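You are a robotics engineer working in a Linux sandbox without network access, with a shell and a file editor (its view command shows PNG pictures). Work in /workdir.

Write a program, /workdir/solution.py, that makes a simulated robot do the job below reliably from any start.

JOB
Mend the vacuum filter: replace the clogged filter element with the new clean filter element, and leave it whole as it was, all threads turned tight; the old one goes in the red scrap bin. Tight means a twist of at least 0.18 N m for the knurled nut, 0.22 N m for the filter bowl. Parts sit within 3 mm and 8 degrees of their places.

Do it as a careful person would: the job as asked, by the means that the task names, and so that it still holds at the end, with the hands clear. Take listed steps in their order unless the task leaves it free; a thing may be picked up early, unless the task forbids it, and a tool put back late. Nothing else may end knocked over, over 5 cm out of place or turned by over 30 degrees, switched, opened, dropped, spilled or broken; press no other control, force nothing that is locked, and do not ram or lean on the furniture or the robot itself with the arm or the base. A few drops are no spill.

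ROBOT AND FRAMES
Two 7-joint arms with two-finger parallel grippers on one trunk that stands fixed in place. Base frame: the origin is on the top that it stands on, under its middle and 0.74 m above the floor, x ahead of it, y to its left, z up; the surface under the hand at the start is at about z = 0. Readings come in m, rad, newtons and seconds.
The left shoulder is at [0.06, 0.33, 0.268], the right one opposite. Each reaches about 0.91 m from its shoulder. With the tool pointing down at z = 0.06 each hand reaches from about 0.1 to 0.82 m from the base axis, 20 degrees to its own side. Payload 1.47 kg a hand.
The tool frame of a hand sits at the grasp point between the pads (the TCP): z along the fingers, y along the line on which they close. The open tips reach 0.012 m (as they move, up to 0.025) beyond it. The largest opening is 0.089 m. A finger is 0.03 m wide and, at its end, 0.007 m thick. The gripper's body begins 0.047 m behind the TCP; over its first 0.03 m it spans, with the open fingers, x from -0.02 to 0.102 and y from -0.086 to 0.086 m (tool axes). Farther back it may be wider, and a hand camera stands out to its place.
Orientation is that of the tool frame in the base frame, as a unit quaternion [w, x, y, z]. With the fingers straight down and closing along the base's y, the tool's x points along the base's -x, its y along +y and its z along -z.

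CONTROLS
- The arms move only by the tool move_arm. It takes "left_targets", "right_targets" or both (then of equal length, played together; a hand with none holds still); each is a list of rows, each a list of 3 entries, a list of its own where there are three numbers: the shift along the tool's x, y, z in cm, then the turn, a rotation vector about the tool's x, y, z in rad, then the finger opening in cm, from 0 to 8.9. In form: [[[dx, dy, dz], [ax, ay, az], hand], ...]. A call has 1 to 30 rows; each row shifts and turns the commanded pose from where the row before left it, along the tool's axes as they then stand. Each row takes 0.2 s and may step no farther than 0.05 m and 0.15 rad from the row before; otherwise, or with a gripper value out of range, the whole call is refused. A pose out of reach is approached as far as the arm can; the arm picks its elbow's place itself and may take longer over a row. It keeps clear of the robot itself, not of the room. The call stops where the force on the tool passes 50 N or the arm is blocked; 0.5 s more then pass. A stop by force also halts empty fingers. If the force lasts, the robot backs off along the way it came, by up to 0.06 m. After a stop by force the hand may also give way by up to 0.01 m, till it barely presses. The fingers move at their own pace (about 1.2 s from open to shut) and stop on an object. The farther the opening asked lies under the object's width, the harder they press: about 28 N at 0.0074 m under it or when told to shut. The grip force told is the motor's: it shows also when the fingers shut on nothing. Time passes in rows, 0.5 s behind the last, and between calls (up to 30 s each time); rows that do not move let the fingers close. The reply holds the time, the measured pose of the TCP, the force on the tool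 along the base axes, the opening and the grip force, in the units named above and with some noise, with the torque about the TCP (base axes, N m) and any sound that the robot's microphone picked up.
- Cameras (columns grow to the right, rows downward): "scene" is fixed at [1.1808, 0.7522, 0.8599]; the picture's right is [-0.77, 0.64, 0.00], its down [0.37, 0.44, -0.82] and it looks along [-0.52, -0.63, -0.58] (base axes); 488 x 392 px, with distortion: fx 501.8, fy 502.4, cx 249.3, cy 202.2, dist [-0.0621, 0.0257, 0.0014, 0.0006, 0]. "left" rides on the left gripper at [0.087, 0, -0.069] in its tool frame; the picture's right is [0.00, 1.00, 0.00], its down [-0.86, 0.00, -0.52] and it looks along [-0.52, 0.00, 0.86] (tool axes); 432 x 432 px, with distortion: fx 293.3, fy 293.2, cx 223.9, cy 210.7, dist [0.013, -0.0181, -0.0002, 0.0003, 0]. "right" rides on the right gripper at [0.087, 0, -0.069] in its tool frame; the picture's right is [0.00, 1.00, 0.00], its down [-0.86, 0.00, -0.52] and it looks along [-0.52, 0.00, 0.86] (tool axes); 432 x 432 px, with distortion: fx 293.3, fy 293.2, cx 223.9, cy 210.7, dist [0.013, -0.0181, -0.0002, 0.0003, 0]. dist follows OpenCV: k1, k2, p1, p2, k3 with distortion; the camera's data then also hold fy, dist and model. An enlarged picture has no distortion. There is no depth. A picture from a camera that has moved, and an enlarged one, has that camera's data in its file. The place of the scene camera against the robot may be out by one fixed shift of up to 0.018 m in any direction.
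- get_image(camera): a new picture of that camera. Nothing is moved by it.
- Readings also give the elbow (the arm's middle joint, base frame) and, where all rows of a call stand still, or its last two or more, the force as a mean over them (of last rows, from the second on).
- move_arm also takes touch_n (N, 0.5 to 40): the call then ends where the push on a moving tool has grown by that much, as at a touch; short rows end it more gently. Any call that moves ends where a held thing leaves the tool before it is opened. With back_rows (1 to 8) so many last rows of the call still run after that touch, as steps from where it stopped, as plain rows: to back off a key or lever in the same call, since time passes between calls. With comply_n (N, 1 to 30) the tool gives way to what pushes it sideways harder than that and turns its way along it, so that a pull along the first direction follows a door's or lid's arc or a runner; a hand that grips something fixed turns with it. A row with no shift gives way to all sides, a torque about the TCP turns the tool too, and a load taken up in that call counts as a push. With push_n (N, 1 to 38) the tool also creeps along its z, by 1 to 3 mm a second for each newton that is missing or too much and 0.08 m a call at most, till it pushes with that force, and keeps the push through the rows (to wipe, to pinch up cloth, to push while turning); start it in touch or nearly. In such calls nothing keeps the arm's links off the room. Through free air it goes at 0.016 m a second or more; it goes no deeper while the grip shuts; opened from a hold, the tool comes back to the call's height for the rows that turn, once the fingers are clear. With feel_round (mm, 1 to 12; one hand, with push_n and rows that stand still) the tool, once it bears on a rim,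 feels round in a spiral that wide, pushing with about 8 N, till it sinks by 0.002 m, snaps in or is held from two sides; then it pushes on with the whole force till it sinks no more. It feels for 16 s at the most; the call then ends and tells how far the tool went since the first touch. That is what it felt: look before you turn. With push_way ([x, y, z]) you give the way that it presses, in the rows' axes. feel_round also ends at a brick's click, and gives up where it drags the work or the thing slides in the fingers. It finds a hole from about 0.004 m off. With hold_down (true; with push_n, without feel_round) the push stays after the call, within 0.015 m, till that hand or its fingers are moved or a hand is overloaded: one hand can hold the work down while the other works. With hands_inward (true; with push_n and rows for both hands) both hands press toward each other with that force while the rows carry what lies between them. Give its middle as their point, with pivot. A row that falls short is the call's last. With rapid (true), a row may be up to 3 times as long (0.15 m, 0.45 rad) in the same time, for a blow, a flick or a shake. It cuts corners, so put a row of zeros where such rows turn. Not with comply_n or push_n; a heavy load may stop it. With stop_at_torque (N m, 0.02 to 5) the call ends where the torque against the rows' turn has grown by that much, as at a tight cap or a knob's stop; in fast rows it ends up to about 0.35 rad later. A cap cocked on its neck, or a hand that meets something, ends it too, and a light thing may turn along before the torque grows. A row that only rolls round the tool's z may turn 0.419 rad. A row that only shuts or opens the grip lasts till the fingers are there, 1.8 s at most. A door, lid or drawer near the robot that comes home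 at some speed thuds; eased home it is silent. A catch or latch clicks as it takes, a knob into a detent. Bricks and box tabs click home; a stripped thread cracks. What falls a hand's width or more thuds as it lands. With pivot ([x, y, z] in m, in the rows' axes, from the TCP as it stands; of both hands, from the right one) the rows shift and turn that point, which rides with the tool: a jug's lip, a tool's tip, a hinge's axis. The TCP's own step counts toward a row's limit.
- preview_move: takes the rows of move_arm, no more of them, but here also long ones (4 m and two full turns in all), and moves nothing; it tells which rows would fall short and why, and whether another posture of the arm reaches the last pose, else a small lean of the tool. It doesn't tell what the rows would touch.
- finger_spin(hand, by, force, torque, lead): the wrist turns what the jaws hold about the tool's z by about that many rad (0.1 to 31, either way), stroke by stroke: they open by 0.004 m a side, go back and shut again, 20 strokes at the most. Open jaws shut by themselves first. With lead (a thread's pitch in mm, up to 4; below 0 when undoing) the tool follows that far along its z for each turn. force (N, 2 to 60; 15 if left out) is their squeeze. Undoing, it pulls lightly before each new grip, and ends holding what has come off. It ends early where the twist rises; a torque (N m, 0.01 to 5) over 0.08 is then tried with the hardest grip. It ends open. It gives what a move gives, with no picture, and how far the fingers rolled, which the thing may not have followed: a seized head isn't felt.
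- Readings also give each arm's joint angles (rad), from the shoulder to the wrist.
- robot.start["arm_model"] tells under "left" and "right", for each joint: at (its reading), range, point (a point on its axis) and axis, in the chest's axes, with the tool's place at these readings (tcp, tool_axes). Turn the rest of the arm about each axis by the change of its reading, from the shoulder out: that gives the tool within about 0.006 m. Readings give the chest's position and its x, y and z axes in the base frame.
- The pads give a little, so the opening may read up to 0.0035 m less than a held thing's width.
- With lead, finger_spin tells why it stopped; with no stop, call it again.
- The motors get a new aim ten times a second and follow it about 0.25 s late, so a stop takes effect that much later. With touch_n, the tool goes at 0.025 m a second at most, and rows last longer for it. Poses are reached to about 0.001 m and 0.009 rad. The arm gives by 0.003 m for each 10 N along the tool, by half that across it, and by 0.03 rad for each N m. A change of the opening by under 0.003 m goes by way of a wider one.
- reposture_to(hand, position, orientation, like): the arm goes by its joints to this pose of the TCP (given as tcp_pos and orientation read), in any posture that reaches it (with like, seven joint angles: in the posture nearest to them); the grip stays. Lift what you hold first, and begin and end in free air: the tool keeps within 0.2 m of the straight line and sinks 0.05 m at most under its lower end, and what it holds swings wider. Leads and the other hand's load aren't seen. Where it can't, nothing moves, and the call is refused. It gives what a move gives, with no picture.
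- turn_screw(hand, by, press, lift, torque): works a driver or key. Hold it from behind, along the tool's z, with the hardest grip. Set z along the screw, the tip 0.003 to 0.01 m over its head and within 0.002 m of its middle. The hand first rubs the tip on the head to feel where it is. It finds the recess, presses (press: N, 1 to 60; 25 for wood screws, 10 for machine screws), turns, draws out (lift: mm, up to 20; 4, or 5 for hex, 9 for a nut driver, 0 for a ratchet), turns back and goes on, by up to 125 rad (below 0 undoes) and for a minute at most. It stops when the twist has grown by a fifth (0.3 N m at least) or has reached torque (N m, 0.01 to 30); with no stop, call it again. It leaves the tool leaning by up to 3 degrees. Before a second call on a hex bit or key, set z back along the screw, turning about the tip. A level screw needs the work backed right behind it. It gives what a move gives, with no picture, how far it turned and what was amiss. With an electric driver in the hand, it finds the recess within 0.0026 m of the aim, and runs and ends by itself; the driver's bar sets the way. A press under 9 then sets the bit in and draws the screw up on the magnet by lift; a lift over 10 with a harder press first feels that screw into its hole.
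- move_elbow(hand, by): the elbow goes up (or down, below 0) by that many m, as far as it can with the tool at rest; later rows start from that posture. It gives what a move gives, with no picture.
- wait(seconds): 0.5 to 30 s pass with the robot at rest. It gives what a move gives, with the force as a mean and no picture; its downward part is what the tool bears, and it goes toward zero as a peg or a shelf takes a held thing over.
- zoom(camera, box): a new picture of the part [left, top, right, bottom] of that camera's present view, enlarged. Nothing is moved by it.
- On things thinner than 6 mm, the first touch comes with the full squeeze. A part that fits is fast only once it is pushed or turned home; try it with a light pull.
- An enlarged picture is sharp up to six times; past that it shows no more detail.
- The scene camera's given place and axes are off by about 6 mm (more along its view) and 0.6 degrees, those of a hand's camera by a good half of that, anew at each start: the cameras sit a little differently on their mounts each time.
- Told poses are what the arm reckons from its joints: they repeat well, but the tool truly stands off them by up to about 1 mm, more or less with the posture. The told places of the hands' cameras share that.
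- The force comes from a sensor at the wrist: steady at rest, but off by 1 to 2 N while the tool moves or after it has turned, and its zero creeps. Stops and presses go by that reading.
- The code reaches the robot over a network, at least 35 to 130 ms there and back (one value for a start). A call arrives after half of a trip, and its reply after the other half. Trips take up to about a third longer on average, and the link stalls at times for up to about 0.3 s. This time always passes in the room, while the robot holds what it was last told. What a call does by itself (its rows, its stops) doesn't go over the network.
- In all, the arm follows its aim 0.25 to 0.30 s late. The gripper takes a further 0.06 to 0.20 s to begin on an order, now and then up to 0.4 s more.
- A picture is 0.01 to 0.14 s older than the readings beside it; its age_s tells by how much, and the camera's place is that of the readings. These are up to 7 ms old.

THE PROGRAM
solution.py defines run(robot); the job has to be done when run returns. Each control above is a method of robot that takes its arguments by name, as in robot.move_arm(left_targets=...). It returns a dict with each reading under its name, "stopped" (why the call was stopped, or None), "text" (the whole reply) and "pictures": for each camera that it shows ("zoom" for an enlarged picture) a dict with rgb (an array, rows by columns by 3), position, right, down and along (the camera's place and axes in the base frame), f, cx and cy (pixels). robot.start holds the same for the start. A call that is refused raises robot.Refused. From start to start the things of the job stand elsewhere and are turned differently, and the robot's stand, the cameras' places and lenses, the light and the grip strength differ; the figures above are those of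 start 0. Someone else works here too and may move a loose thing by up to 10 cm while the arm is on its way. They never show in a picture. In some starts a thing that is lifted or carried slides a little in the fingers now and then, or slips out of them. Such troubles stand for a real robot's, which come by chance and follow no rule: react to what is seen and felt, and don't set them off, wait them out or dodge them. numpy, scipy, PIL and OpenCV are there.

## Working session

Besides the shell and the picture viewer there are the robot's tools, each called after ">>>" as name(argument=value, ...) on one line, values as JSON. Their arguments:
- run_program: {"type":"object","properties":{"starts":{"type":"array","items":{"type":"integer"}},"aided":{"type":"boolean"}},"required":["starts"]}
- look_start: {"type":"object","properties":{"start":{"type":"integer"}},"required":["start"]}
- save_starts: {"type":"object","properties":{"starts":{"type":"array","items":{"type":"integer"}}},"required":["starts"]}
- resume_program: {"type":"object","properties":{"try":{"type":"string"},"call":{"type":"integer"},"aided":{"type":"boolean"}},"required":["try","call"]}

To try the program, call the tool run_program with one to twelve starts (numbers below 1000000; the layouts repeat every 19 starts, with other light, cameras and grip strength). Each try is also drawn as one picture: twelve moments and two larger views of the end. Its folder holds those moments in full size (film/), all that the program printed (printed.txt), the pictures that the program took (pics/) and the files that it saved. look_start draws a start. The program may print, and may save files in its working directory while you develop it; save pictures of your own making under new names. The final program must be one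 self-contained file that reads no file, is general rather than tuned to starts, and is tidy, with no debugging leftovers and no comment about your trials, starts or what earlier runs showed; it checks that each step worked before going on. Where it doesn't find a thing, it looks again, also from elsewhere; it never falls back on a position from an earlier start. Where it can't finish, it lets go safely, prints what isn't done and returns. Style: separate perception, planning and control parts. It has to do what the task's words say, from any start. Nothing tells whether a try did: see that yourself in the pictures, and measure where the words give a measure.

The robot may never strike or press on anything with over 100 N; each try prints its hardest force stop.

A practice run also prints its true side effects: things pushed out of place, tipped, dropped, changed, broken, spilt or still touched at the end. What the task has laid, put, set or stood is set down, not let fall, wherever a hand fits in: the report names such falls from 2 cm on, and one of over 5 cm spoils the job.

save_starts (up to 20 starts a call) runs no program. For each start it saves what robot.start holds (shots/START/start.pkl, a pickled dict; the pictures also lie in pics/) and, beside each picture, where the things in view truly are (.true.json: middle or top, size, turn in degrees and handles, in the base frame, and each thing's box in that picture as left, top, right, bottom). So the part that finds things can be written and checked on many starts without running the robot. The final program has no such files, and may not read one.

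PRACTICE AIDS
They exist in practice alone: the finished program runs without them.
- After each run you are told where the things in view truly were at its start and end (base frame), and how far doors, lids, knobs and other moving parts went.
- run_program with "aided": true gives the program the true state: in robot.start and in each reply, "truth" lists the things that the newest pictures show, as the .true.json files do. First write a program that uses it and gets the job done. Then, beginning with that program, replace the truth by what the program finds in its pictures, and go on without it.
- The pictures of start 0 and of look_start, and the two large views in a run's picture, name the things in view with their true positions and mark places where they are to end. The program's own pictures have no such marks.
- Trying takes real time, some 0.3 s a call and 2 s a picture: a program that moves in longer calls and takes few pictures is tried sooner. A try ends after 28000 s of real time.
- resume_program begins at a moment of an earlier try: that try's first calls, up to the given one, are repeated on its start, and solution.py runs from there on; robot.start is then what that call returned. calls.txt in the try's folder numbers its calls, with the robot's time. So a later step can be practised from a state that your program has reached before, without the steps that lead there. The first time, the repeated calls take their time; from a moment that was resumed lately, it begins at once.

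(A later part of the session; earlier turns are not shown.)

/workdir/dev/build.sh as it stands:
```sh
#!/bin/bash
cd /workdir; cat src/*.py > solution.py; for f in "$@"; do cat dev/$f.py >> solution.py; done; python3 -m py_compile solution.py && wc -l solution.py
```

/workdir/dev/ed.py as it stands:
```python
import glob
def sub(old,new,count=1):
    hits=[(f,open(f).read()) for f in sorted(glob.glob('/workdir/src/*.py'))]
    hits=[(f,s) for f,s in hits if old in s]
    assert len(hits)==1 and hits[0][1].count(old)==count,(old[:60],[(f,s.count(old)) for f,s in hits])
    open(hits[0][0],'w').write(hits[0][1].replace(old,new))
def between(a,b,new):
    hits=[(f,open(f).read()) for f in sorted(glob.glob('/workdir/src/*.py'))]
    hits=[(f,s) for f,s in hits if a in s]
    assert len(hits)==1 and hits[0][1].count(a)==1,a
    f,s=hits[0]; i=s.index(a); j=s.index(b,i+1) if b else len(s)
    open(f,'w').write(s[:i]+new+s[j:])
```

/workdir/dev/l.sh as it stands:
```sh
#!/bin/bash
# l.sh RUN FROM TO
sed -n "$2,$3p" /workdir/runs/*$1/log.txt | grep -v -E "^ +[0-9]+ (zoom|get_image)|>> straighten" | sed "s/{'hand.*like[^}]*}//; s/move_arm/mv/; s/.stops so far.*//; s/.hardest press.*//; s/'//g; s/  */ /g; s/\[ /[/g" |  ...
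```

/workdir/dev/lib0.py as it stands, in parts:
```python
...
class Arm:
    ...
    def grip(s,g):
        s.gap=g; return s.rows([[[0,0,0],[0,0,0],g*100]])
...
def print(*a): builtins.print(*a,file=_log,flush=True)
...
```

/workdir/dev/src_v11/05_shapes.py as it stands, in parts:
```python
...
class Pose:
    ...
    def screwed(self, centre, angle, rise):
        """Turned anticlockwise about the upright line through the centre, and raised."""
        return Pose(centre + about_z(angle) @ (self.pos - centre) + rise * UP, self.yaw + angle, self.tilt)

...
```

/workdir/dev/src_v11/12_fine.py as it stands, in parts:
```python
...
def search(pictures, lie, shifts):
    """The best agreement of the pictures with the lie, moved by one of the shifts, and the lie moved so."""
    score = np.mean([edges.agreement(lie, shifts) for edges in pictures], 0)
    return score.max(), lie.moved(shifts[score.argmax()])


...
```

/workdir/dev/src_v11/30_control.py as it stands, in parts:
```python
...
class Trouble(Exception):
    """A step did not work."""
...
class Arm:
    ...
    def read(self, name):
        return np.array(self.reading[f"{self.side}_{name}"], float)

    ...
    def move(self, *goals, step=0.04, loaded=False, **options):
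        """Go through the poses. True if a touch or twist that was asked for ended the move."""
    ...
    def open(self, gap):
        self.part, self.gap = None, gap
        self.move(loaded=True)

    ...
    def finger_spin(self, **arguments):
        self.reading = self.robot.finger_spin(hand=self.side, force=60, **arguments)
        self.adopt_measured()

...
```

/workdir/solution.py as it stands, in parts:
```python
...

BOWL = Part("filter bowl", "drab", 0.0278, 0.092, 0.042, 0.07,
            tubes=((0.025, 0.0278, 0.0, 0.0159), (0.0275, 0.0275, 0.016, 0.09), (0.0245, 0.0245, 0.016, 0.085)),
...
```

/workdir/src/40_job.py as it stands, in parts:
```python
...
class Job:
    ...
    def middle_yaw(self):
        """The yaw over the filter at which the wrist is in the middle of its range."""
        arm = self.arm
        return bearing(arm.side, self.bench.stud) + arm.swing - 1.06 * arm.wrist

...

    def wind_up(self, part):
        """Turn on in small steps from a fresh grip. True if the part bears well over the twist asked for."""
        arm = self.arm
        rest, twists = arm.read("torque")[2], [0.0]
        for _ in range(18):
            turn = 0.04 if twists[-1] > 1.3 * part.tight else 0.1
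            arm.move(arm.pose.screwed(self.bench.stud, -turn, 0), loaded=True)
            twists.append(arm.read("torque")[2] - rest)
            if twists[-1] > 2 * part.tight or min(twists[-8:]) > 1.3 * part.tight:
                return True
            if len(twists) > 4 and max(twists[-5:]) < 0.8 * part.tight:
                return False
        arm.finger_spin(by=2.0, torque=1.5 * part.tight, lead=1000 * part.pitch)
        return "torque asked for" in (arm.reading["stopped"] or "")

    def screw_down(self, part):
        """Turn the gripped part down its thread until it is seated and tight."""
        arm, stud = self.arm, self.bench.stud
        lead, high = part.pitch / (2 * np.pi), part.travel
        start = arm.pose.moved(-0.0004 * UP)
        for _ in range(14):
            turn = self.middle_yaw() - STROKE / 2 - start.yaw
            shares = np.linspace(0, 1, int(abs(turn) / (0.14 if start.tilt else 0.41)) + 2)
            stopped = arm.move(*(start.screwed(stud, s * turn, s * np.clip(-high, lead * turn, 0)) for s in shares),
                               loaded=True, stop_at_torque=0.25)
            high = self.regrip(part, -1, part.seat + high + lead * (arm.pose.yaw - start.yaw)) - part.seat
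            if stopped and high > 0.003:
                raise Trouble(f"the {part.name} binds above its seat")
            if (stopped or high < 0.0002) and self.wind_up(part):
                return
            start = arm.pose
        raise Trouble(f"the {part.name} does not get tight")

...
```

```bash
cd /workdir && cp dev/final_v11.py solution.py; n=$(grep -n ">> install .filter bowl" runs/070_start385/log.txt | head -1 | cut -d: -f1); dev/l.sh 070_start385 $n 9999 | sed 's/ q \[[^]]*\] el [-0-9.]*//; s/filter bowl/B/' | cut -c1-170 | sed -n '12,75p'; echo ......; dev/l.sh 070_start385 $n 9999 | sed 's/ q \[[^]]*\] el [-0-9.]*//; s/filter bowl/B/' | cut -c1-170 | tail -62
```

```text
 = fit_near [B] [0.5571,Lie[340.7 -241.3 -0. ][-0. 0. 1.]] 0.2s
 292 481.4 r mv 1 [340.1 -241. 83.1] F [0.2, 0.1, 0.3] Tz -0.01 gap 0.0561 27.3 
 T B [0.341, -0.241, 0.046] tilt 0 yaw 40.0 [0.0, 0.092]
>> lift [B,Lie[340.7 -241.3 0. ][0. 0. 1.]]
>> take [B,Lie[340.7 -241.3 0. ][0. 0. 1.]]
 = grip Lie[-0.6 -0. 83.1][-0. 0. -1.]
 293 482.4 r mv 2 {touch_n: 12} [340.6 -241.3 91.1] F [-0.1, 0.0, -0.7] Tz 0.0 gap 0.0561 27.3 
 T B [0.341, -0.241, 0.054] tilt 0 yaw 40.0 [0.008, 0.1]
 294 483.4 r mv 2 [340.4 -241. 118.5] F [-0.1, 0.1, -0.7] Tz 0.0 gap 0.0561 27.3 
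 T B [0.341, -0.241, 0.081] tilt 0 yaw 39.0 [0.035, 0.127]
>> put_on []
 = reachable [[0.0250,Pose[389.6 -70.8 131.1],3.07,0.00]] [0.0250,Pose[389.6 -70.8 131.1],3.07,0.00] 0.0s
 296 487.1 r mv 14 [389.3 -70.5 237.5] F [-0.3, 0.2, -0.4] Tz -0.04 gap 0.0561 27.2 
 T B [0.389, -0.07, 0.201] tilt 0 yaw 60.0 [0.155, 0.247]
 T B [0.389, -0.07, 0.2] tilt 0 yaw 60.0 [0.154, 0.246]
 = fit_held [B] [0.6670,Lie[389.2 -71. 154. ][0. -0. 1.]] 0.5s
>> take [B,Lie[389.2 -71. 154. ][0. -0. 1.]]
 = grip Lie[0.1 -0. 83.5][-0. -0. -1.]
 298 488.5 r mv 1 [390.6 -71. 210.9] F [-0.6, 0.1, -0.8] Tz -0.03 gap 0.0561 26.9 
 T B [0.391, -0.071, 0.174] tilt 0 yaw 60.0 [0.128, 0.22]
 299 493.5 r mv 24 {touch_n: 5} [390. -70.4 131.3] F [0.2, 0.4, -0.1] Tz 0.02 gap 0.0561 27.4 {stopped: 21 (right hand): touch}
 T B [0.39, -0.07, 0.094] tilt 0 yaw 60.0 [0.048, 0.14]
>> screw_down [B]
 300 498.1 r mv 14 {stop_at_torque: 0.25} [390.1 -70.7 129.9] F [0.1, 0.2, 0.3] Tz 0.08 gap 0.0561 27.5 
 T B [0.39, -0.07, 0.093] tilt 0 yaw 119.0 [0.047, 0.139]
 301 499.4 r mv 1 [390.3 -70.9 129.8] F [0.5, -0.5, 0.3] Tz 0.08 gap 0.0659 0.0 
 302 502.8 r mv 14 [390.7 -71.3 129.5] F [-0.9, -0.1, 0.3] Tz -0.05 gap 0.0659 0.0 
 = fit_on_stud [B] [0.4494,Lie[390.1 -70.8 46.6][-0. -0. 1.]] 0.2s
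 304 504.6 r mv 1 [389.9 -70.4 129.7] F [-1.2, 0.3, 0.3] Tz -0.04 gap 0.0556 27.3 
 305 507.6 r mv 14 {stop_at_torque: 0.25} [390.6 -69.9 128.9] F [2.2, 0.3, 0.5] Tz 0.18 gap 0.0556 27.5 {stopped: 7 (right hand): torque}
 T B [0.39, -0.07, 0.092] tilt 0 yaw -27.0 [0.046, 0.138]
 306 509.0 r mv 1 [390.6 -69.9 128.9] F [2.6, -0.3, 0.2] Tz 0.21 gap 0.0668 0.1 
 307 510.9 r mv 6 [389.9 -70.9 128.6] F [0.5, 0.1, 0.2] Tz 0.01 gap 0.0668 0.0 
 = fit_on_stud [B] [0.5442,Lie[390.1 -70.8 45.1][-0. -0. 1.]] 0.2s
 309 512.7 r mv 1 [389.8 -70.4 128.7] F [-0.1, 0.5, 0.4] Tz 0.01 gap 0.0556 25.5 
!! screw_down Trouble(the B binds above its seat)
 310 514.0 r mv 1 [389.8 -70.4 128.6] F [0.2, 0.0, 0.1] Tz 0.01 gap 0.0708 0.1 
 311 515.0 r mv 2 [389.7 -71.7 173.3] F [0.1, 0.0, 0.2] Tz 0.01 gap 0.0708 0.1 
>> install [B]
>> take_off [B]
 = reachable [[0.0249,Pose[390.1 -70.8 125. ],-1.73,0.00]] [0.0249,Pose[390.1 -70.8 125. ],-1.73,0.00] 0.1s
 313 521.9 r reposture_t 0 [390. -70.6 172.6] F [2.3, -0.2, 0.2] Tz 0.16 gap 0.0708 0.1 
 = fit_on_stud [B] [0.6910,Lie[390.1 -70.8 45.9][0. -0. 1.]] 0.2s
 315 524.6 r mv 9 {touch_n: 6} [389.8 -71.4 129.1] F [-0.2, -0.1, 0.3] Tz 0.0 gap 0.0748 0.1 
>> unscrew [B,0.0459]
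 316 525.5 r mv 1 [390.4 -70.7 128.5] F [-0.5, -0.2, 0.1] Tz -0.01 gap 0.0748 0.1 
 = fit_on_stud [B] [0.5367,Lie[390.1 -70.8 45.5][0. -0. 1.]] 0.2s
 318 527.2 r mv 1 [390.3 -70.7 128.6] F [-0.9, 0.0, 0.4] Tz -0.01 gap 0.0552 24.7 
 319 532.1 r mv 21 [390. -70.5 130.6] F [-2.2, 1.6, -2.6] Tz -0.18 gap 0.0552 24.4 
 T B [0.39, -0.07, 0.093] tilt 0 yaw -78.0 [0.047, 0.139]
 320 533.3 r mv 3 {touch_n: 4} [390. -70.5 130.6] F [-0.3, 0.1, -0.7] Tz 0.05 gap 0.0552 23.7 {stopped: 3 (right hand): touch}
 321 534.1 r mv 1 [390. -70.5 130.6] F [-0.1, 0.1, -0.3] Tz 0.04 gap 0.0552 24.4 
 322 535.4 r mv 1 [390. -70.5 130.5] F [0.1, -0.1, 0.1] Tz 0.0 gap 0.0668 0.0 
 323 538.8 r mv 14 [390.6 -71.3 130.5] F [1.1, 0.0, -0.2] Tz 0.13 gap 0.0668 0.0 
 = fit_on_stud [B] [0.4916,Lie[390.1 -70.8 47.1][-0. -0. 1.]] 0.2s
 325 540.5 r mv 1 [390.2 -70.8 130.6] F [-0.2, 0.9, 0.5] Tz 0.13 gap 0.0561 26.0 
 326 544.0 r mv 14 [389.8 -70.5 132.6] F [0.2, 0.1, -1.3] Tz 0.03 gap 0.0561 26.3 
 T B [0.39, -0.07, 0.096] tilt 0 yaw -128.0 [0.049, 0.142]
 327 545.2 r mv 3 {touch_n: 4} [390.4 -70.8 138.3] F [0.1, 0.0, -0.3] Tz 0.0 gap 0.0561 26.1 
 T B [0.391, -0.07, 0.101] tilt 0 yaw -129.0 [0.055, 0.147]
 = unscrew [B] Lie[390.4 -70.8 54.7][0. 0. 1.] 0.4s
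>> lift [B,Lie[390.4 -70.8 54.7][0. 0. 1.]]
>> take [B,Lie[390.4 -70.8 54.7][0. 0. 1.]]
 = grip Lie[-0.2 -0. 83.6][0. 0. -1.]
......
>> take [B,Lie[390.1 -71.5 154.6][-0. -0. 1.]]
 = grip Lie[-0.5 -0. 83.5][0. -0. -1.]
 368 613.7 r mv 1 [389.6 -70.1 211.7] F [0.0, -0.3, -0.6] Tz 0.03 gap 0.0561 25.4 
 T B [0.39, -0.07, 0.175] tilt 0 yaw -8.0 [0.129, 0.221]
 369 618.4 r mv 23 {touch_n: 5} [389.5 -70.3 131.3] F [0.5, 0.0, 0.3] Tz 0.02 gap 0.0561 25.8 {stopped: 20 (right hand): touch}
 T B [0.39, -0.07, 0.094] tilt 0 yaw -8.0 [0.048, 0.14]
>> screw_down [B]
 370 623.4 r mv 14 {stop_at_torque: 0.25} [389.9 -70.8 129.7] F [1.0, 0.4, 0.1] Tz 0.08 gap 0.0561 26.2 
 T B [0.39, -0.07, 0.093] tilt 0 yaw 51.0 [0.047, 0.139]
 371 624.6 r mv 1 [390.1 -71.1 129.5] F [1.1, -0.3, 0.1] Tz 0.08 gap 0.0659 0.0 
 372 628.0 r mv 14 [389.6 -71.2 129.7] F [-0.6, 0.2, -0.2] Tz -0.05 gap 0.0659 0.1 
 = fit_on_stud [B] [0.5159,Lie[390.1 -70.8 45.8][-0. -0. 1.]] 0.2s
 374 629.8 r mv 1 [389.4 -70.7 130. ] F [-1.3, 1.6, 0.8] Tz -0.02 gap 0.0556 27.5 
 375 634.0 r mv 15 {stop_at_torque: 0.25} [391.1 -70.2 128.9] F [2.9, 1.0, 0.6] Tz 0.21 gap 0.0556 27.9 {stopped: 11 (right hand): torque}
 T B [0.39, -0.07, 0.091] tilt 0 yaw -159.0 [0.045, 0.137]
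 376 635.4 r mv 1 [391.1 -70.3 128.9] F [3.0, -0.4, 0.3] Tz 0.23 gap 0.0668 0.0 
 377 637.8 r mv 9 [390.4 -70.6 128.6] F [0.2, 0.0, 0.4] Tz 0.01 gap 0.0668 0.1 
 = fit_on_stud [B] [0.5224,Lie[390.1 -70.8 44.7][-0. -0. 1.]] 0.2s
 379 639.4 r mv 1 [390.2 -70.1 128.8] F [-0.5, 1.3, 0.8] Tz 0.03 gap 0.0556 24.8 
>> wind_up [B]
 380 640.2 r mv 1 [390.2 -70.1 128.8] F [0.1, 0.4, 0.1] Tz 0.05 gap 0.0556 25.2 
 381 641.1 r mv 1 [390.1 -70.1 128.8] F [0.3, 0.4, 0.0] Tz 0.08 gap 0.0556 25.9 
 382 641.9 r mv 1 [390.1 -70.1 128.7] F [0.4, -0.2, 0.0] Tz 0.08 gap 0.0556 25.3 
 383 642.8 r mv 1 [390.1 -70.1 128.7] F [0.7, -0.1, 0.1] Tz 0.1 gap 0.0556 25.1 
 = wind_up [B] False 0.0s
 384 647.2 r mv 13 {stop_at_torque: 0.25} [390.4 -70.5 127. ] F [1.8, 1.0, 0.2] Tz 0.13 gap 0.0556 25.3 
 T B [0.39, -0.07, 0.09] tilt 0 yaw -120.0 [0.044, 0.136]
 385 648.4 r mv 1 [390.4 -70.5 127.9] F [0.9, -0.1, 0.2] Tz 0.08 gap 0.0668 0.1 
 386 651.9 r mv 14 [390.3 -71.2 127.5] F [-0.6, 0.5, -0.2] Tz -0.04 gap 0.0668 0.0 
 = fit_on_stud [B] [0.4844,Lie[390.1 -70.8 43.1][-0. -0. 1.]] 0.2s
 388 653.4 r mv 1 [390.5 -70.5 127.7] F [-1.4, 2.3, 0.3] Tz -0.03 gap 0.0556 24.0 
 389 657.3 r mv 15 {stop_at_torque: 0.25} [390.4 -69.9 126.5] F [2.4, 0.5, 0.5] Tz 0.18 gap 0.0556 25.3 {stopped: 9 (right hand): torque}
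 T B [0.39, -0.07, 0.089] tilt 0 yaw 74.0 [0.043, 0.135]
 390 658.6 r mv 1 [390.4 -69.9 126.4] F [2.7, -0.3, 0.4] Tz 0.22 gap 0.0668 0.0 
 391 660.7 r mv 7 [390.1 -70.4 126.2] F [0.3, 0.1, 0.2] Tz 0.01 gap 0.0668 0.1 
 = fit_on_stud [B] [0.4817,Lie[390.1 -70.8 42. ][-0. -0. 1.]] 0.2s
 393 661.8 r mv 1 [389.9 -70.9 125.4] F [0.3, 0.0, 0.3] Tz 0.01 gap 0.0668 0.1 
 394 663.0 r mv 1 [389.8 -70.4 125.7] F [-0.1, 2.0, 1.0] Tz 0.03 gap 0.0556 25.3 
>> wind_up [B]
 395 663.9 r mv 1 [389.8 -70.1 125.6] F [0.5, 0.7, 0.7] Tz 0.08 gap 0.0556 25.0 
 396 664.7 r mv 1 [389.8 -70.1 125.5] F [0.3, 0.5, 0.7] Tz 0.04 gap 0.0556 25.4 
 397 665.6 r mv 1 [389.8 -70. 125.5] F [0.8, 0.3, 0.3] Tz 0.07 gap 0.0556 24.8 
 398 666.4 r mv 1 [389.8 -70. 125.5] F [0.7, -0.2, 0.4] Tz 0.09 gap 0.0556 25.0 
 = wind_up [B] False 0.0s
 399 667.8 r mv 13 {stop_at_torque: 0.25} [389.7 -69.1 125.4] F [0.1, 2.4, 0.8] Tz -0.14 gap 0.0561 26.1 {stopped: 4 (right hand): torque}
 T B [0.39, -0.07, 0.088] tilt 0 yaw 5.0 [0.042, 0.134]
 400 669.1 r mv 1 [390.2 -70. 125.3] F [1.0, -0.1, 0.5] Tz 0.09 gap 0.0659 0.2 
 401 670.4 r mv 3 [390.4 -71.8 125.2] F [-0.4, 0.3, 0.2] Tz -0.03 gap 0.0659 0.1 
 = fit_on_stud [B] [0.5087,Lie[390.1 -70.8 41.8][-0. -0. 1.]] 0.2s
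 403 672.0 r mv 1 [390.6 -70.2 126.1] F [-1.2, 2.5, 1.0] Tz -0.01 gap 0.0561 28.2 
>> wind_up [B]
 404 672.9 r mv 1 [390.6 -70.2 126. ] F [-1.0, 2.4, 2.1] Tz 0.32 gap 0.0561 27.5 
 405 673.7 r mv 1 [390.6 -70.3 126. ] F [-1.1, 2.3, 2.1] Tz 0.35 gap 0.0561 27.2 
 406 674.6 r mv 1 [390.6 -70.3 126. ] F [-0.9, 2.4, 1.8] Tz 0.37 gap 0.0561 27.9 
 407 675.4 r mv 1 [390.6 -70.3 126. ] F [-0.7, 2.7, 2.0] Tz 0.38 gap 0.0561 27.3 
 408 676.3 r mv 1 [390.6 -70.3 126. ] F [-0.6, 2.7, 2.1] Tz 0.39 gap 0.0561 27.6 
 409 677.1 r mv 1 [390.6 -70.3 125.9] F [-0.5, 2.9, 2.2] Tz 0.73 gap 0.0561 27.5 
 = wind_up [B] True 0.0s
 410 678.3 r mv 1 [390.7 -71.8 125. ] F [-0.2, 0.0, 0.2] Tz 0.0 gap 0.0739 0.0 
 411 679.4 r mv 2 [390.3 -72.3 172.7] F [-0.5, -0.7, -0.8] Tz -0.01 gap 0.0739 0.1 
>> stand_clear []
 412 681.1 r mv 5 [390.1 -69.4 310.2] F [-0.3, 0.0, 0.1] Tz 0.0 gap 0.0739 0.1 
```

```bash
cd /workdir && grep -c "binds above" runs/0[2-9]*/log.txt | grep -v ":0"; cat > dev/e61.py <<'E'
from ed import *
between('    def wind_up(self, part):','    def screw_down(','''    def wind_up(self, part, twist):
        """Turn on in small steps from a fresh grip. True if the part bears well over that twist."""
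        arm = self.arm
        rest, twists = arm.read("torque")[2], [0.0]
        for _ in range(18):
            turn = 0.04 if twists[-1] > 1.3 * twist else 0.1
            arm.move(arm.pose.screwed(self.bench.stud, -turn, 0), loaded=True)
            twists.append(arm.read("torque")[2] - rest)
            if twists[-1] > 2 * twist or min(twists[-8:]) > 1.3 * twist:
                return True
            if len(twists) > 4 and max(twists[-5:]) < 0.8 * part.tight:
                return False
        arm.finger_spin(by=2.0, torque=1.5 * twist, lead=1000 * part.pitch)
        return "torque asked for" in (arm.reading["stopped"] or "")

''')
sub('''        for _ in range(14):
            turn = self.middle_yaw()''','''        for _ in range(24):
            turn = self.middle_yaw()''')
sub('''            if stopped and high > 0.003:
                raise Trouble(f"the {part.name} binds above its seat")
            if (stopped or high < 0.0002) and self.wind_up(part):
                return
''','''            if high > 0.003:
                if stopped and self.wind_up(part, 0.65 * part.tight):    # a fast turn alone may upset the sensor
                    raise Trouble(f"the {part.name} binds above its seat")
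            elif (stopped or high < 0.0002) and self.wind_up(part, part.tight):
                return
''')
E
(cd dev && python3 e61.py); cat > solution.py <<'E'
def run(robot):
    a=robot.wait(seconds=1); print('held',a['right_torque'],a['right_finger_gap'],a['right_finger_force'])
    b=robot.move_arm(right_targets=[[[0,0,0],[0,0,0],7.0]]); b=robot.wait(seconds=1); print('open',b['right_torque'])
E
```

```text
runs/070_start385/log.txt:2
```

>>> resume_program(try="069_start385", call=434)

```text
start 385: the program ran to its end; ended at 731 s after 3 calls; force stops 0; side effects: none; picture: runs/071_start385/film.png
truly, at the start (base frame, m): clean filter element middle [0.519, -0.107, 0.028], turned 29.0 degrees; baffle cap middle [0.39, -0.07, 0.1], turned -90.0 degrees; knurled nut middle [0.39, -0.07, 0.114], turned -90.0 degrees; filter bowl middle [0.39, -0.07, 0.088], turned -90.0 degrees; clogged filter element middle [0.39, -0.07, 0.07], turned -90.0 degrees; red scrap bin top [0.239, 0.077, 0.003], turned -62.0 degrees; red scrap bin middle [0.227, 0.071, 0.038], turned -62.0 degrees; leaflet middle [0.679, 0.005, 0.133], turned -83.0 degrees
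truly, at the end (base frame, m): clean filter element middle [0.39, -0.07, 0.07], turned 42.0 degrees; baffle cap middle [0.39, -0.07, 0.1], turned -102.0 degrees; knurled nut middle [0.39, -0.07, 0.114], turned 117.0 degrees; filter bowl middle [0.39, -0.07, 0.088], turned 165.0 degrees; clogged filter element middle [0.244, 0.078, 0.031], turned -152.0 degrees; red scrap bin top [0.239, 0.077, 0.003], turned -62.0 degrees; red scrap bin middle [0.227, 0.071, 0.038], turned -62.0 degrees; leaflet middle [0.679, 0.005, 0.133], turned -83.0 degrees
held [0.04, 0.0, 0.69] 0.0556 26.2
open [0.02, 0.0, 0.01]
```

```bash
cd /workdir && cat dev/tq.py; python3 dev/tq.py '070*'; dev/build.sh wrap
```

```text
import sys,glob,re
for d in sorted(glob.glob('/workdir/runs/'+sys.argv[1])):
    out=[];cur=None;last=0
    for l in open(d+'/log.txt'):
        m=re.search(r'Tz (-?[\d.]+)',l)
        if l.startswith('>> wind_up'): cur=[l.split('[')[1].split()[-1][:-1],last,[]]
        elif '= wind_up' in l: out.append(f"{cur[0]} {'ok' if 'True' in l else 'no'} {max(cur[2])-cur[1]:.2f}/{len(cur[2])}"); cur=None
        elif m:
            last=float(m.group(1))
            if cur: cur[2].append(last)
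    print(d[-12:],' | '.join(out))
070_start385 nut no 0.04/4 | nut no 0.05/4 | nut ok 0.37/18 | bowl no 0.07/4 | bowl no 0.06/4 | bowl ok 0.74/6
1997 solution.py
```

>>> run_program(starts=[385], aided=true)

```text
start 385: the program ran to its end; ended at 537 s after 331 calls; force stops 0; side effects: none; picture: runs/072_start385/film.png
truly, at the start (base frame, m): clean filter element middle [0.519, -0.107, 0.028], turned 29.0 degrees; baffle cap middle [0.39, -0.07, 0.1], turned -90.0 degrees; knurled nut middle [0.39, -0.07, 0.114], turned -90.0 degrees; filter bowl middle [0.39, -0.07, 0.088], turned -90.0 degrees; clogged filter element middle [0.39, -0.07, 0.07], turned -90.0 degrees; red scrap bin top [0.239, 0.077, 0.003], turned -62.0 degrees; red scrap bin middle [0.227, 0.071, 0.038], turned -62.0 degrees; leaflet middle [0.679, 0.005, 0.133], turned -83.0 degrees
truly, at the end (base frame, m): clean filter element middle [0.39, -0.07, 0.07], turned -25.0 degrees; baffle cap middle [0.39, -0.07, 0.1], turned 172.0 degrees; knurled nut middle [0.39, -0.07, 0.114], turned 104.0 degrees; filter bowl middle [0.39, -0.07, 0.088], turned 55.0 degrees; clogged filter element middle [0.244, 0.078, 0.031], turned -148.0 degrees; red scrap bin top [0.239, 0.077, 0.003], turned -62.0 degrees; red scrap bin middle [0.227, 0.071, 0.038], turned -62.0 degrees; leaflet middle [0.679, 0.005, 0.133], turned -83.0 degrees
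The element is changed, nut and bowl are tight, and the old element is in the bin.
```

```bash
cd /workdir && python3 dev/tq.py '072*'; python3 - <<'E'
import glob,re,numpy as np
R={'nut':[],'bowl':[]}
for f in sorted(glob.glob('runs/0[3-9]*/log.txt')):
    if int(f[5:8])<35: continue
    L=open(f).read().split('\n')
    for i,l in enumerate(L):
        if '= wind_up' in l and 'True' in l:
            j=max(k for k in range(i) if L[k].startswith('>> wind_up'))
            tz=lambda s:[float(m.group(1)) for m in map(lambda x:re.search(r'Tz (-?[\d.]+)',x),s) if m]
            a,b=tz(L[j:i]),tz(L[i:i+5])
            if b and not any('finger_spin' in x for x in L[j:i]): R['nut' if 'nut' in l else 'bowl'].append((round(max(a[-3:])-b[0],2),f[5:-8]))
for k,v in R.items(): print(k,len(v),sorted(v)[:5],max(v))
E
dev/build.sh; awk 'length>130' solution.py; cp solution.py dev/final_v12.py; cp -r src dev/src_v12; md5sum solution.py
```

```text
072_start385 nut,0.1800 no 0.05/4 | nut,0.1800 no 0.07/4 | nut,0.1800 ok 0.43/9 | bowl,0.1430 no 0.06/4 | bowl,0.2200 no 0.07/4 | bowl,0.2200 ok 0.90/6
nut 39 [(0.22, '049_start336'), (0.25, '037_start253'), (0.26, '036_start245'), (0.26, '037_start243'), (0.28, '036_start250')] (0.41, '061_start5016')
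bowl 97 [(0.4, '039_start297'), (0.42, '038_start281'), (0.42, '039_start292'), (0.44, '037_start273'), (0.44, '039_start293')] (1.04, '046_start5034')
1926 solution.py
6afc99f661a29de3e5b57c5d2caecdbf  solution.py
```

>>> run_program(starts=[392,393,394,395,396,397,398,399,400,401])

```text
start 392: the program ran to its end; ended at 538 s after 336 calls; force stops 0; side effects: none; picture: runs/073_start392/film.png
truly, at the start (base frame, m): clean filter element middle [0.351, -0.197, 0.028], turned 36.0 degrees; baffle cap middle [0.39, 0.03, 0.1], turned -90.0 degrees; knurled nut middle [0.39, 0.03, 0.114], turned -90.0 degrees; filter bowl middle [0.39, 0.03, 0.088], turned -90.0 degrees; clogged filter element middle [0.39, 0.03, 0.07], turned -90.0 degrees; red scrap bin top [0.263, 0.193, 0.003], turned -128.0 degrees; red scrap bin middle [0.253, 0.201, 0.038], turned -128.0 degrees; leaflet middle [0.698, 0.006, 0.133], turned -87.0 degrees
truly, at the end (base frame, m): clean filter element middle [0.39, 0.03, 0.07], turned -81.0 degrees; baffle cap middle [0.39, 0.03, 0.1], turned 177.0 degrees; knurled nut middle [0.39, 0.03, 0.114], turned 118.0 degrees; filter bowl middle [0.39, 0.03, 0.088], turned 44.0 degrees; clogged filter element middle [0.269, 0.191, 0.031], turned 143.0 degrees; red scrap bin top [0.263, 0.193, 0.003], turned -128.0 degrees; red scrap bin middle [0.253, 0.201, 0.038], turned -128.0 degrees; leaflet middle [0.698, 0.006, 0.133], turned -87.0 degrees
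The element is changed, nut and bowl are tight, and the old element is in the bin.

start 393: the program ran to its end; ended at 711 s after 431 calls; force stops 0; side effects: none; picture: runs/073_start393/film.png
truly, at the start (base frame, m): clean filter element middle [0.471, -0.062, 0.028], turned -112.0 degrees; baffle cap middle [0.58, -0.04, 0.1], turned 180.0 degrees; knurled nut middle [0.58, -0.04, 0.114], turned 180.0 degrees; filter bowl middle [0.58, -0.04, 0.088], turned 180.0 degrees; clogged filter element middle [0.58, -0.04, 0.07], turned -180.0 degrees; leaflet middle [0.538, -0.303, 0.133], turned -174.0 degrees
truly, at the end (base frame, m): clean filter element middle [0.58, -0.04, 0.07], turned 69.0 degrees; baffle cap middle [0.58, -0.04, 0.1], turned -171.0 degrees; knurled nut middle [0.58, -0.04, 0.114], turned 41.0 degrees; filter bowl middle [0.58, -0.04, 0.088], turned -52.0 degrees; clogged filter element middle [0.743, 0.048, 0.031], turned -54.0 degrees; red scrap bin top [0.749, 0.053, 0.003], turned -159.0 degrees; red scrap bin middle [0.744, 0.066, 0.038], turned -159.0 degrees; leaflet middle [0.538, -0.303, 0.133], turned -174.0 degrees
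The element is changed, nut and bowl are tight, and the old element is in the bin.

start 394: the program ran to its end; ended at 515 s after 314 calls; force stops 0; side effects: none; picture: runs/073_start394/film.png
truly, at the start (base frame, m): clean filter element middle [0.402, -0.211, 0.028], turned 16.0 degrees; baffle cap middle [0.39, -0.07, 0.1], turned -90.0 degrees; knurled nut middle [0.39, -0.07, 0.114], turned -90.0 degrees; filter bowl middle [0.39, -0.07, 0.088], turned -90.0 degrees; clogged filter element middle [0.39, -0.07, 0.07], turned -90.0 degrees; leaflet middle [0.594, -0.022, 0.133], turned -94.0 degrees; red scrap bin middle [0.255, 0.177, 0.038], turned -93.0 degrees
truly, at the end (base frame, m): clean filter element middle [0.39, -0.069, 0.07], turned 35.0 degrees; baffle cap middle [0.39, -0.07, 0.1], turned -89.0 degrees; knurled nut middle [0.39, -0.07, 0.114], turned 133.0 degrees; filter bowl middle [0.39, -0.07, 0.088], turned 57.0 degrees; clogged filter element middle [0.271, 0.175, 0.031], turned 175.0 degrees; red scrap bin top [0.268, 0.176, 0.003], turned -93.0 degrees; leaflet middle [0.594, -0.022, 0.133], turned -94.0 degrees; red scrap bin middle [0.255, 0.177, 0.038], turned -93.0 degrees
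The element is changed, nut and bowl are tight, and the old element is in the bin.

start 395: the program ran to its end; ended at 599 s after 363 calls; force stops 0; side effects: none; picture: runs/073_start395/film.png
truly, at the start (base frame, m): clean filter element middle [0.204, -0.167, 0.028], turned 8.0 degrees; baffle cap middle [0.24, -0.02, 0.1], turned -90.0 degrees; knurled nut middle [0.24, -0.02, 0.114], turned -90.0 degrees; filter bowl middle [0.24, -0.02, 0.088], turned -90.0 degrees; clogged filter element middle [0.24, -0.02, 0.07], turned -90.0 degrees; leaflet middle [0.537, 0.0, 0.133], turned -98.0 degrees; red scrap bin middle [0.173, 0.17, 0.038], turned -87.0 degrees
truly, at the end (base frame, m): clean filter element middle [0.24, -0.02, 0.07], turned 11.0 degrees; baffle cap middle [0.24, -0.02, 0.1], turned 134.0 degrees; knurled nut middle [0.24, -0.02, 0.114], turned 103.0 degrees; filter bowl middle [0.24, -0.02, 0.088], turned 56.0 degrees; clogged filter element middle [0.19, 0.167, 0.031], turned 138.0 degrees; red scrap bin top [0.186, 0.17, 0.003], turned -87.0 degrees; red scrap bin middle [0.173, 0.17, 0.038], turned -87.0 degrees; leaflet middle [0.537, 0.0, 0.133], turned -98.0 degrees
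The element is changed, nut and bowl are tight, and the old element is in the bin.

start 396: the program ran to its end; ended at 568 s after 352 calls; force stops 0; side effects: none; picture: runs/073_start396/film.png
truly, at the start (base frame, m): clean filter element middle [0.481, -0.087, 0.028], turned 172.0 degrees; baffle cap middle [0.58, -0.04, 0.1], turned 180.0 degrees; knurled nut middle [0.58, -0.04, 0.114], turned 180.0 degrees; filter bowl middle [0.58, -0.04, 0.088], turned 180.0 degrees; clogged filter element middle [0.58, -0.04, 0.07], turned -180.0 degrees; red scrap bin top [0.751, 0.065, 0.003], turned -159.0 degrees; leaflet middle [0.636, -0.286, 0.133], turned -164.0 degrees
truly, at the end (base frame, m): clean filter element middle [0.58, -0.04, 0.07], turned 177.0 degrees; baffle cap middle [0.58, -0.04, 0.1], turned -173.0 degrees; knurled nut middle [0.58, -0.04, 0.114], turned 22.0 degrees; filter bowl middle [0.58, -0.04, 0.088], turned -46.0 degrees; clogged filter element middle [0.753, 0.063, 0.031], turned -80.0 degrees; red scrap bin top [0.751, 0.065, 0.003], turned -159.0 degrees; red scrap bin middle [0.746, 0.077, 0.038], turned -159.0 degrees; leaflet middle [0.636, -0.286, 0.133], turned -164.0 degrees
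The element is changed, nut and bowl are tight, and the old element is in the bin.

start 397: the program ran to its end; ended at 525 s after 327 calls; force stops 0; side effects: none; picture: runs/073_start397/film.png
truly, at the start (base frame, m): clean filter element middle [0.392, -0.205, 0.028], turned 96.0 degrees; baffle cap middle [0.39, -0.07, 0.1], turned -90.0 degrees; knurled nut middle [0.39, -0.07, 0.114], turned -90.0 degrees; filter bowl middle [0.39, -0.07, 0.088], turned -90.0 degrees; clogged filter element middle [0.39, -0.07, 0.07], turned -90.0 degrees; red scrap bin top [0.33, 0.196, 0.003], turned -56.0 degrees; red scrap bin middle [0.319, 0.189, 0.038], turned -56.0 degrees; leaflet middle [0.676, -0.112, 0.133], turned -99.0 degrees
truly, at the end (base frame, m): clean filter element middle [0.39, -0.07, 0.07], turned 104.0 degrees; baffle cap middle [0.39, -0.07, 0.1], turned -89.0 degrees; knurled nut middle [0.39, -0.07, 0.114], turned 97.0 degrees; filter bowl middle [0.39, -0.07, 0.088], turned 52.0 degrees; clogged filter element middle [0.333, 0.198, 0.031], turned 121.0 degrees; red scrap bin top [0.33, 0.196, 0.003], turned -56.0 degrees; leaflet middle [0.676, -0.112, 0.133], turned -99.0 degrees; red scrap bin middle [0.319, 0.189, 0.038], turned -56.0 degrees
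The element is changed, nut and bowl are tight, and the old element is in the bin.

start 398: the program ran to its end; ended at 548 s after 343 calls; force stops 0; side effects: none; picture: runs/073_start398/film.png
truly, at the start (base frame, m): clean filter element middle [0.47, -0.062, 0.028], turned -159.0 degrees; baffle cap middle [0.58, -0.04, 0.1], turned 180.0 degrees; knurled nut middle [0.58, -0.04, 0.114], turned 180.0 degrees; filter bowl middle [0.58, -0.04, 0.088], turned 180.0 degrees; clogged filter element middle [0.58, -0.04, 0.07], turned -180.0 degrees; red scrap bin top [0.861, 0.05, 0.003], turned 163.0 degrees; leaflet middle [0.629, -0.257, 0.133], turned -169.0 degrees
truly, at the end (base frame, m): clean filter element middle [0.58, -0.04, 0.07], turned 154.0 degrees; baffle cap middle [0.58, -0.04, 0.1], turned -97.0 degrees; knurled nut middle [0.58, -0.04, 0.114], turned -39.0 degrees; filter bowl middle [0.58, -0.04, 0.088], turned -48.0 degrees; clogged filter element middle [0.869, 0.058, 0.031], turned 128.0 degrees; red scrap bin top [0.861, 0.05, 0.003], turned 163.0 degrees; leaflet middle [0.629, -0.257, 0.133], turned -169.0 degrees; red scrap bin middle [0.865, 0.063, 0.038], turned 163.0 degrees
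The element is changed, nut and bowl are tight, and the old element is in the bin.

start 399: the program ran to its end; ended at 534 s after 329 calls; force stops 0; side effects: none; picture: runs/073_start399/film.png
truly, at the start (base frame, m): clean filter element middle [0.459, -0.031, 0.028], turned 105.0 degrees; baffle cap middle [0.58, -0.04, 0.1], turned 180.0 degrees; knurled nut middle [0.58, -0.04, 0.114], turned 180.0 degrees; filter bowl middle [0.58, -0.04, 0.088], turned 180.0 degrees; clogged filter element middle [0.58, -0.04, 0.07], turned -180.0 degrees; red scrap bin top [0.705, 0.075, 0.003], turned 162.0 degrees; leaflet middle [0.621, -0.278, 0.133], turned -173.0 degrees
truly, at the end (base frame, m): clean filter element middle [0.58, -0.04, 0.07], turned 104.0 degrees; baffle cap middle [0.58, -0.04, 0.1], turned -66.0 degrees; knurled nut middle [0.58, -0.04, 0.114], turned -65.0 degrees; filter bowl middle [0.58, -0.04, 0.088], turned -49.0 degrees; clogged filter element middle [0.701, 0.071, 0.031], turned 68.0 degrees; red scrap bin top [0.705, 0.075, 0.003], turned 162.0 degrees; red scrap bin middle [0.709, 0.088, 0.038], turned 162.0 degrees; leaflet middle [0.621, -0.278, 0.133], turned -173.0 degrees
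The element is changed, nut and bowl are tight, and the old element is in the bin.

start 400: the program ran to its end; ended at 685 s after 426 calls; force stops 0; side effects: none; picture: runs/073_start400/film.png
truly, at the start (base frame, m): clean filter element middle [0.527, 0.042, 0.028], turned -81.0 degrees; baffle cap middle [0.58, -0.04, 0.1], turned 180.0 degrees; knurled nut middle [0.58, -0.04, 0.114], turned 180.0 degrees; filter bowl middle [0.58, -0.04, 0.088], turned 180.0 degrees; clogged filter element middle [0.58, -0.04, 0.07], turned -180.0 degrees; leaflet middle [0.691, -0.272, 0.133], turned -162.0 degrees
truly, at the end (base frame, m): clean filter element middle [0.58, -0.04, 0.07], turned -86.0 degrees; baffle cap middle [0.579, -0.04, 0.1], turned -176.0 degrees; knurled nut middle [0.58, -0.04, 0.114], turned -59.0 degrees; filter bowl middle [0.58, -0.04, 0.088], turned -51.0 degrees; clogged filter element middle [0.725, -0.019, 0.031], turned 120.0 degrees; red scrap bin top [0.726, -0.014, 0.003], turned -163.0 degrees; red scrap bin middle [0.722, -0.002, 0.038], turned -163.0 degrees; leaflet middle [0.691, -0.272, 0.133], turned -162.0 degrees
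The element is changed, nut and bowl are tight, and the old element is in the bin.

start 401: the program ran to its end; ended at 600 s after 369 calls; force stops 0; side effects: none; picture: runs/073_start401/film.png
truly, at the start (base frame, m): clean filter element middle [0.191, -0.025, 0.028], turned 159.0 degrees; baffle cap middle [0.29, 0.18, 0.1], turned -90.0 degrees; knurled nut middle [0.29, 0.18, 0.114], turned -90.0 degrees; filter bowl middle [0.29, 0.18, 0.088], turned -90.0 degrees; clogged filter element middle [0.29, 0.18, 0.07], turned -90.0 degrees; red scrap bin top [0.301, 0.442, 0.003], turned -91.0 degrees; leaflet middle [0.561, 0.057, 0.133], turned -95.0 degrees; red scrap bin middle [0.288, 0.443, 0.038], turned -91.0 degrees
truly, at the end (base frame, m): clean filter element middle [0.29, 0.18, 0.07], turned -163.0 degrees; baffle cap middle [0.29, 0.18, 0.1], turned -176.0 degrees; knurled nut middle [0.29, 0.18, 0.114], turned 102.0 degrees; filter bowl middle [0.29, 0.18, 0.088], turned 55.0 degrees; clogged filter element middle [0.305, 0.44, 0.031], turned -25.0 degrees; leaflet middle [0.561, 0.057, 0.133], turned -95.0 degrees; red scrap bin middle [0.288, 0.443, 0.038], turned -91.0 degrees
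The element is changed, nut and bowl are tight, and the old element is in the bin.
```

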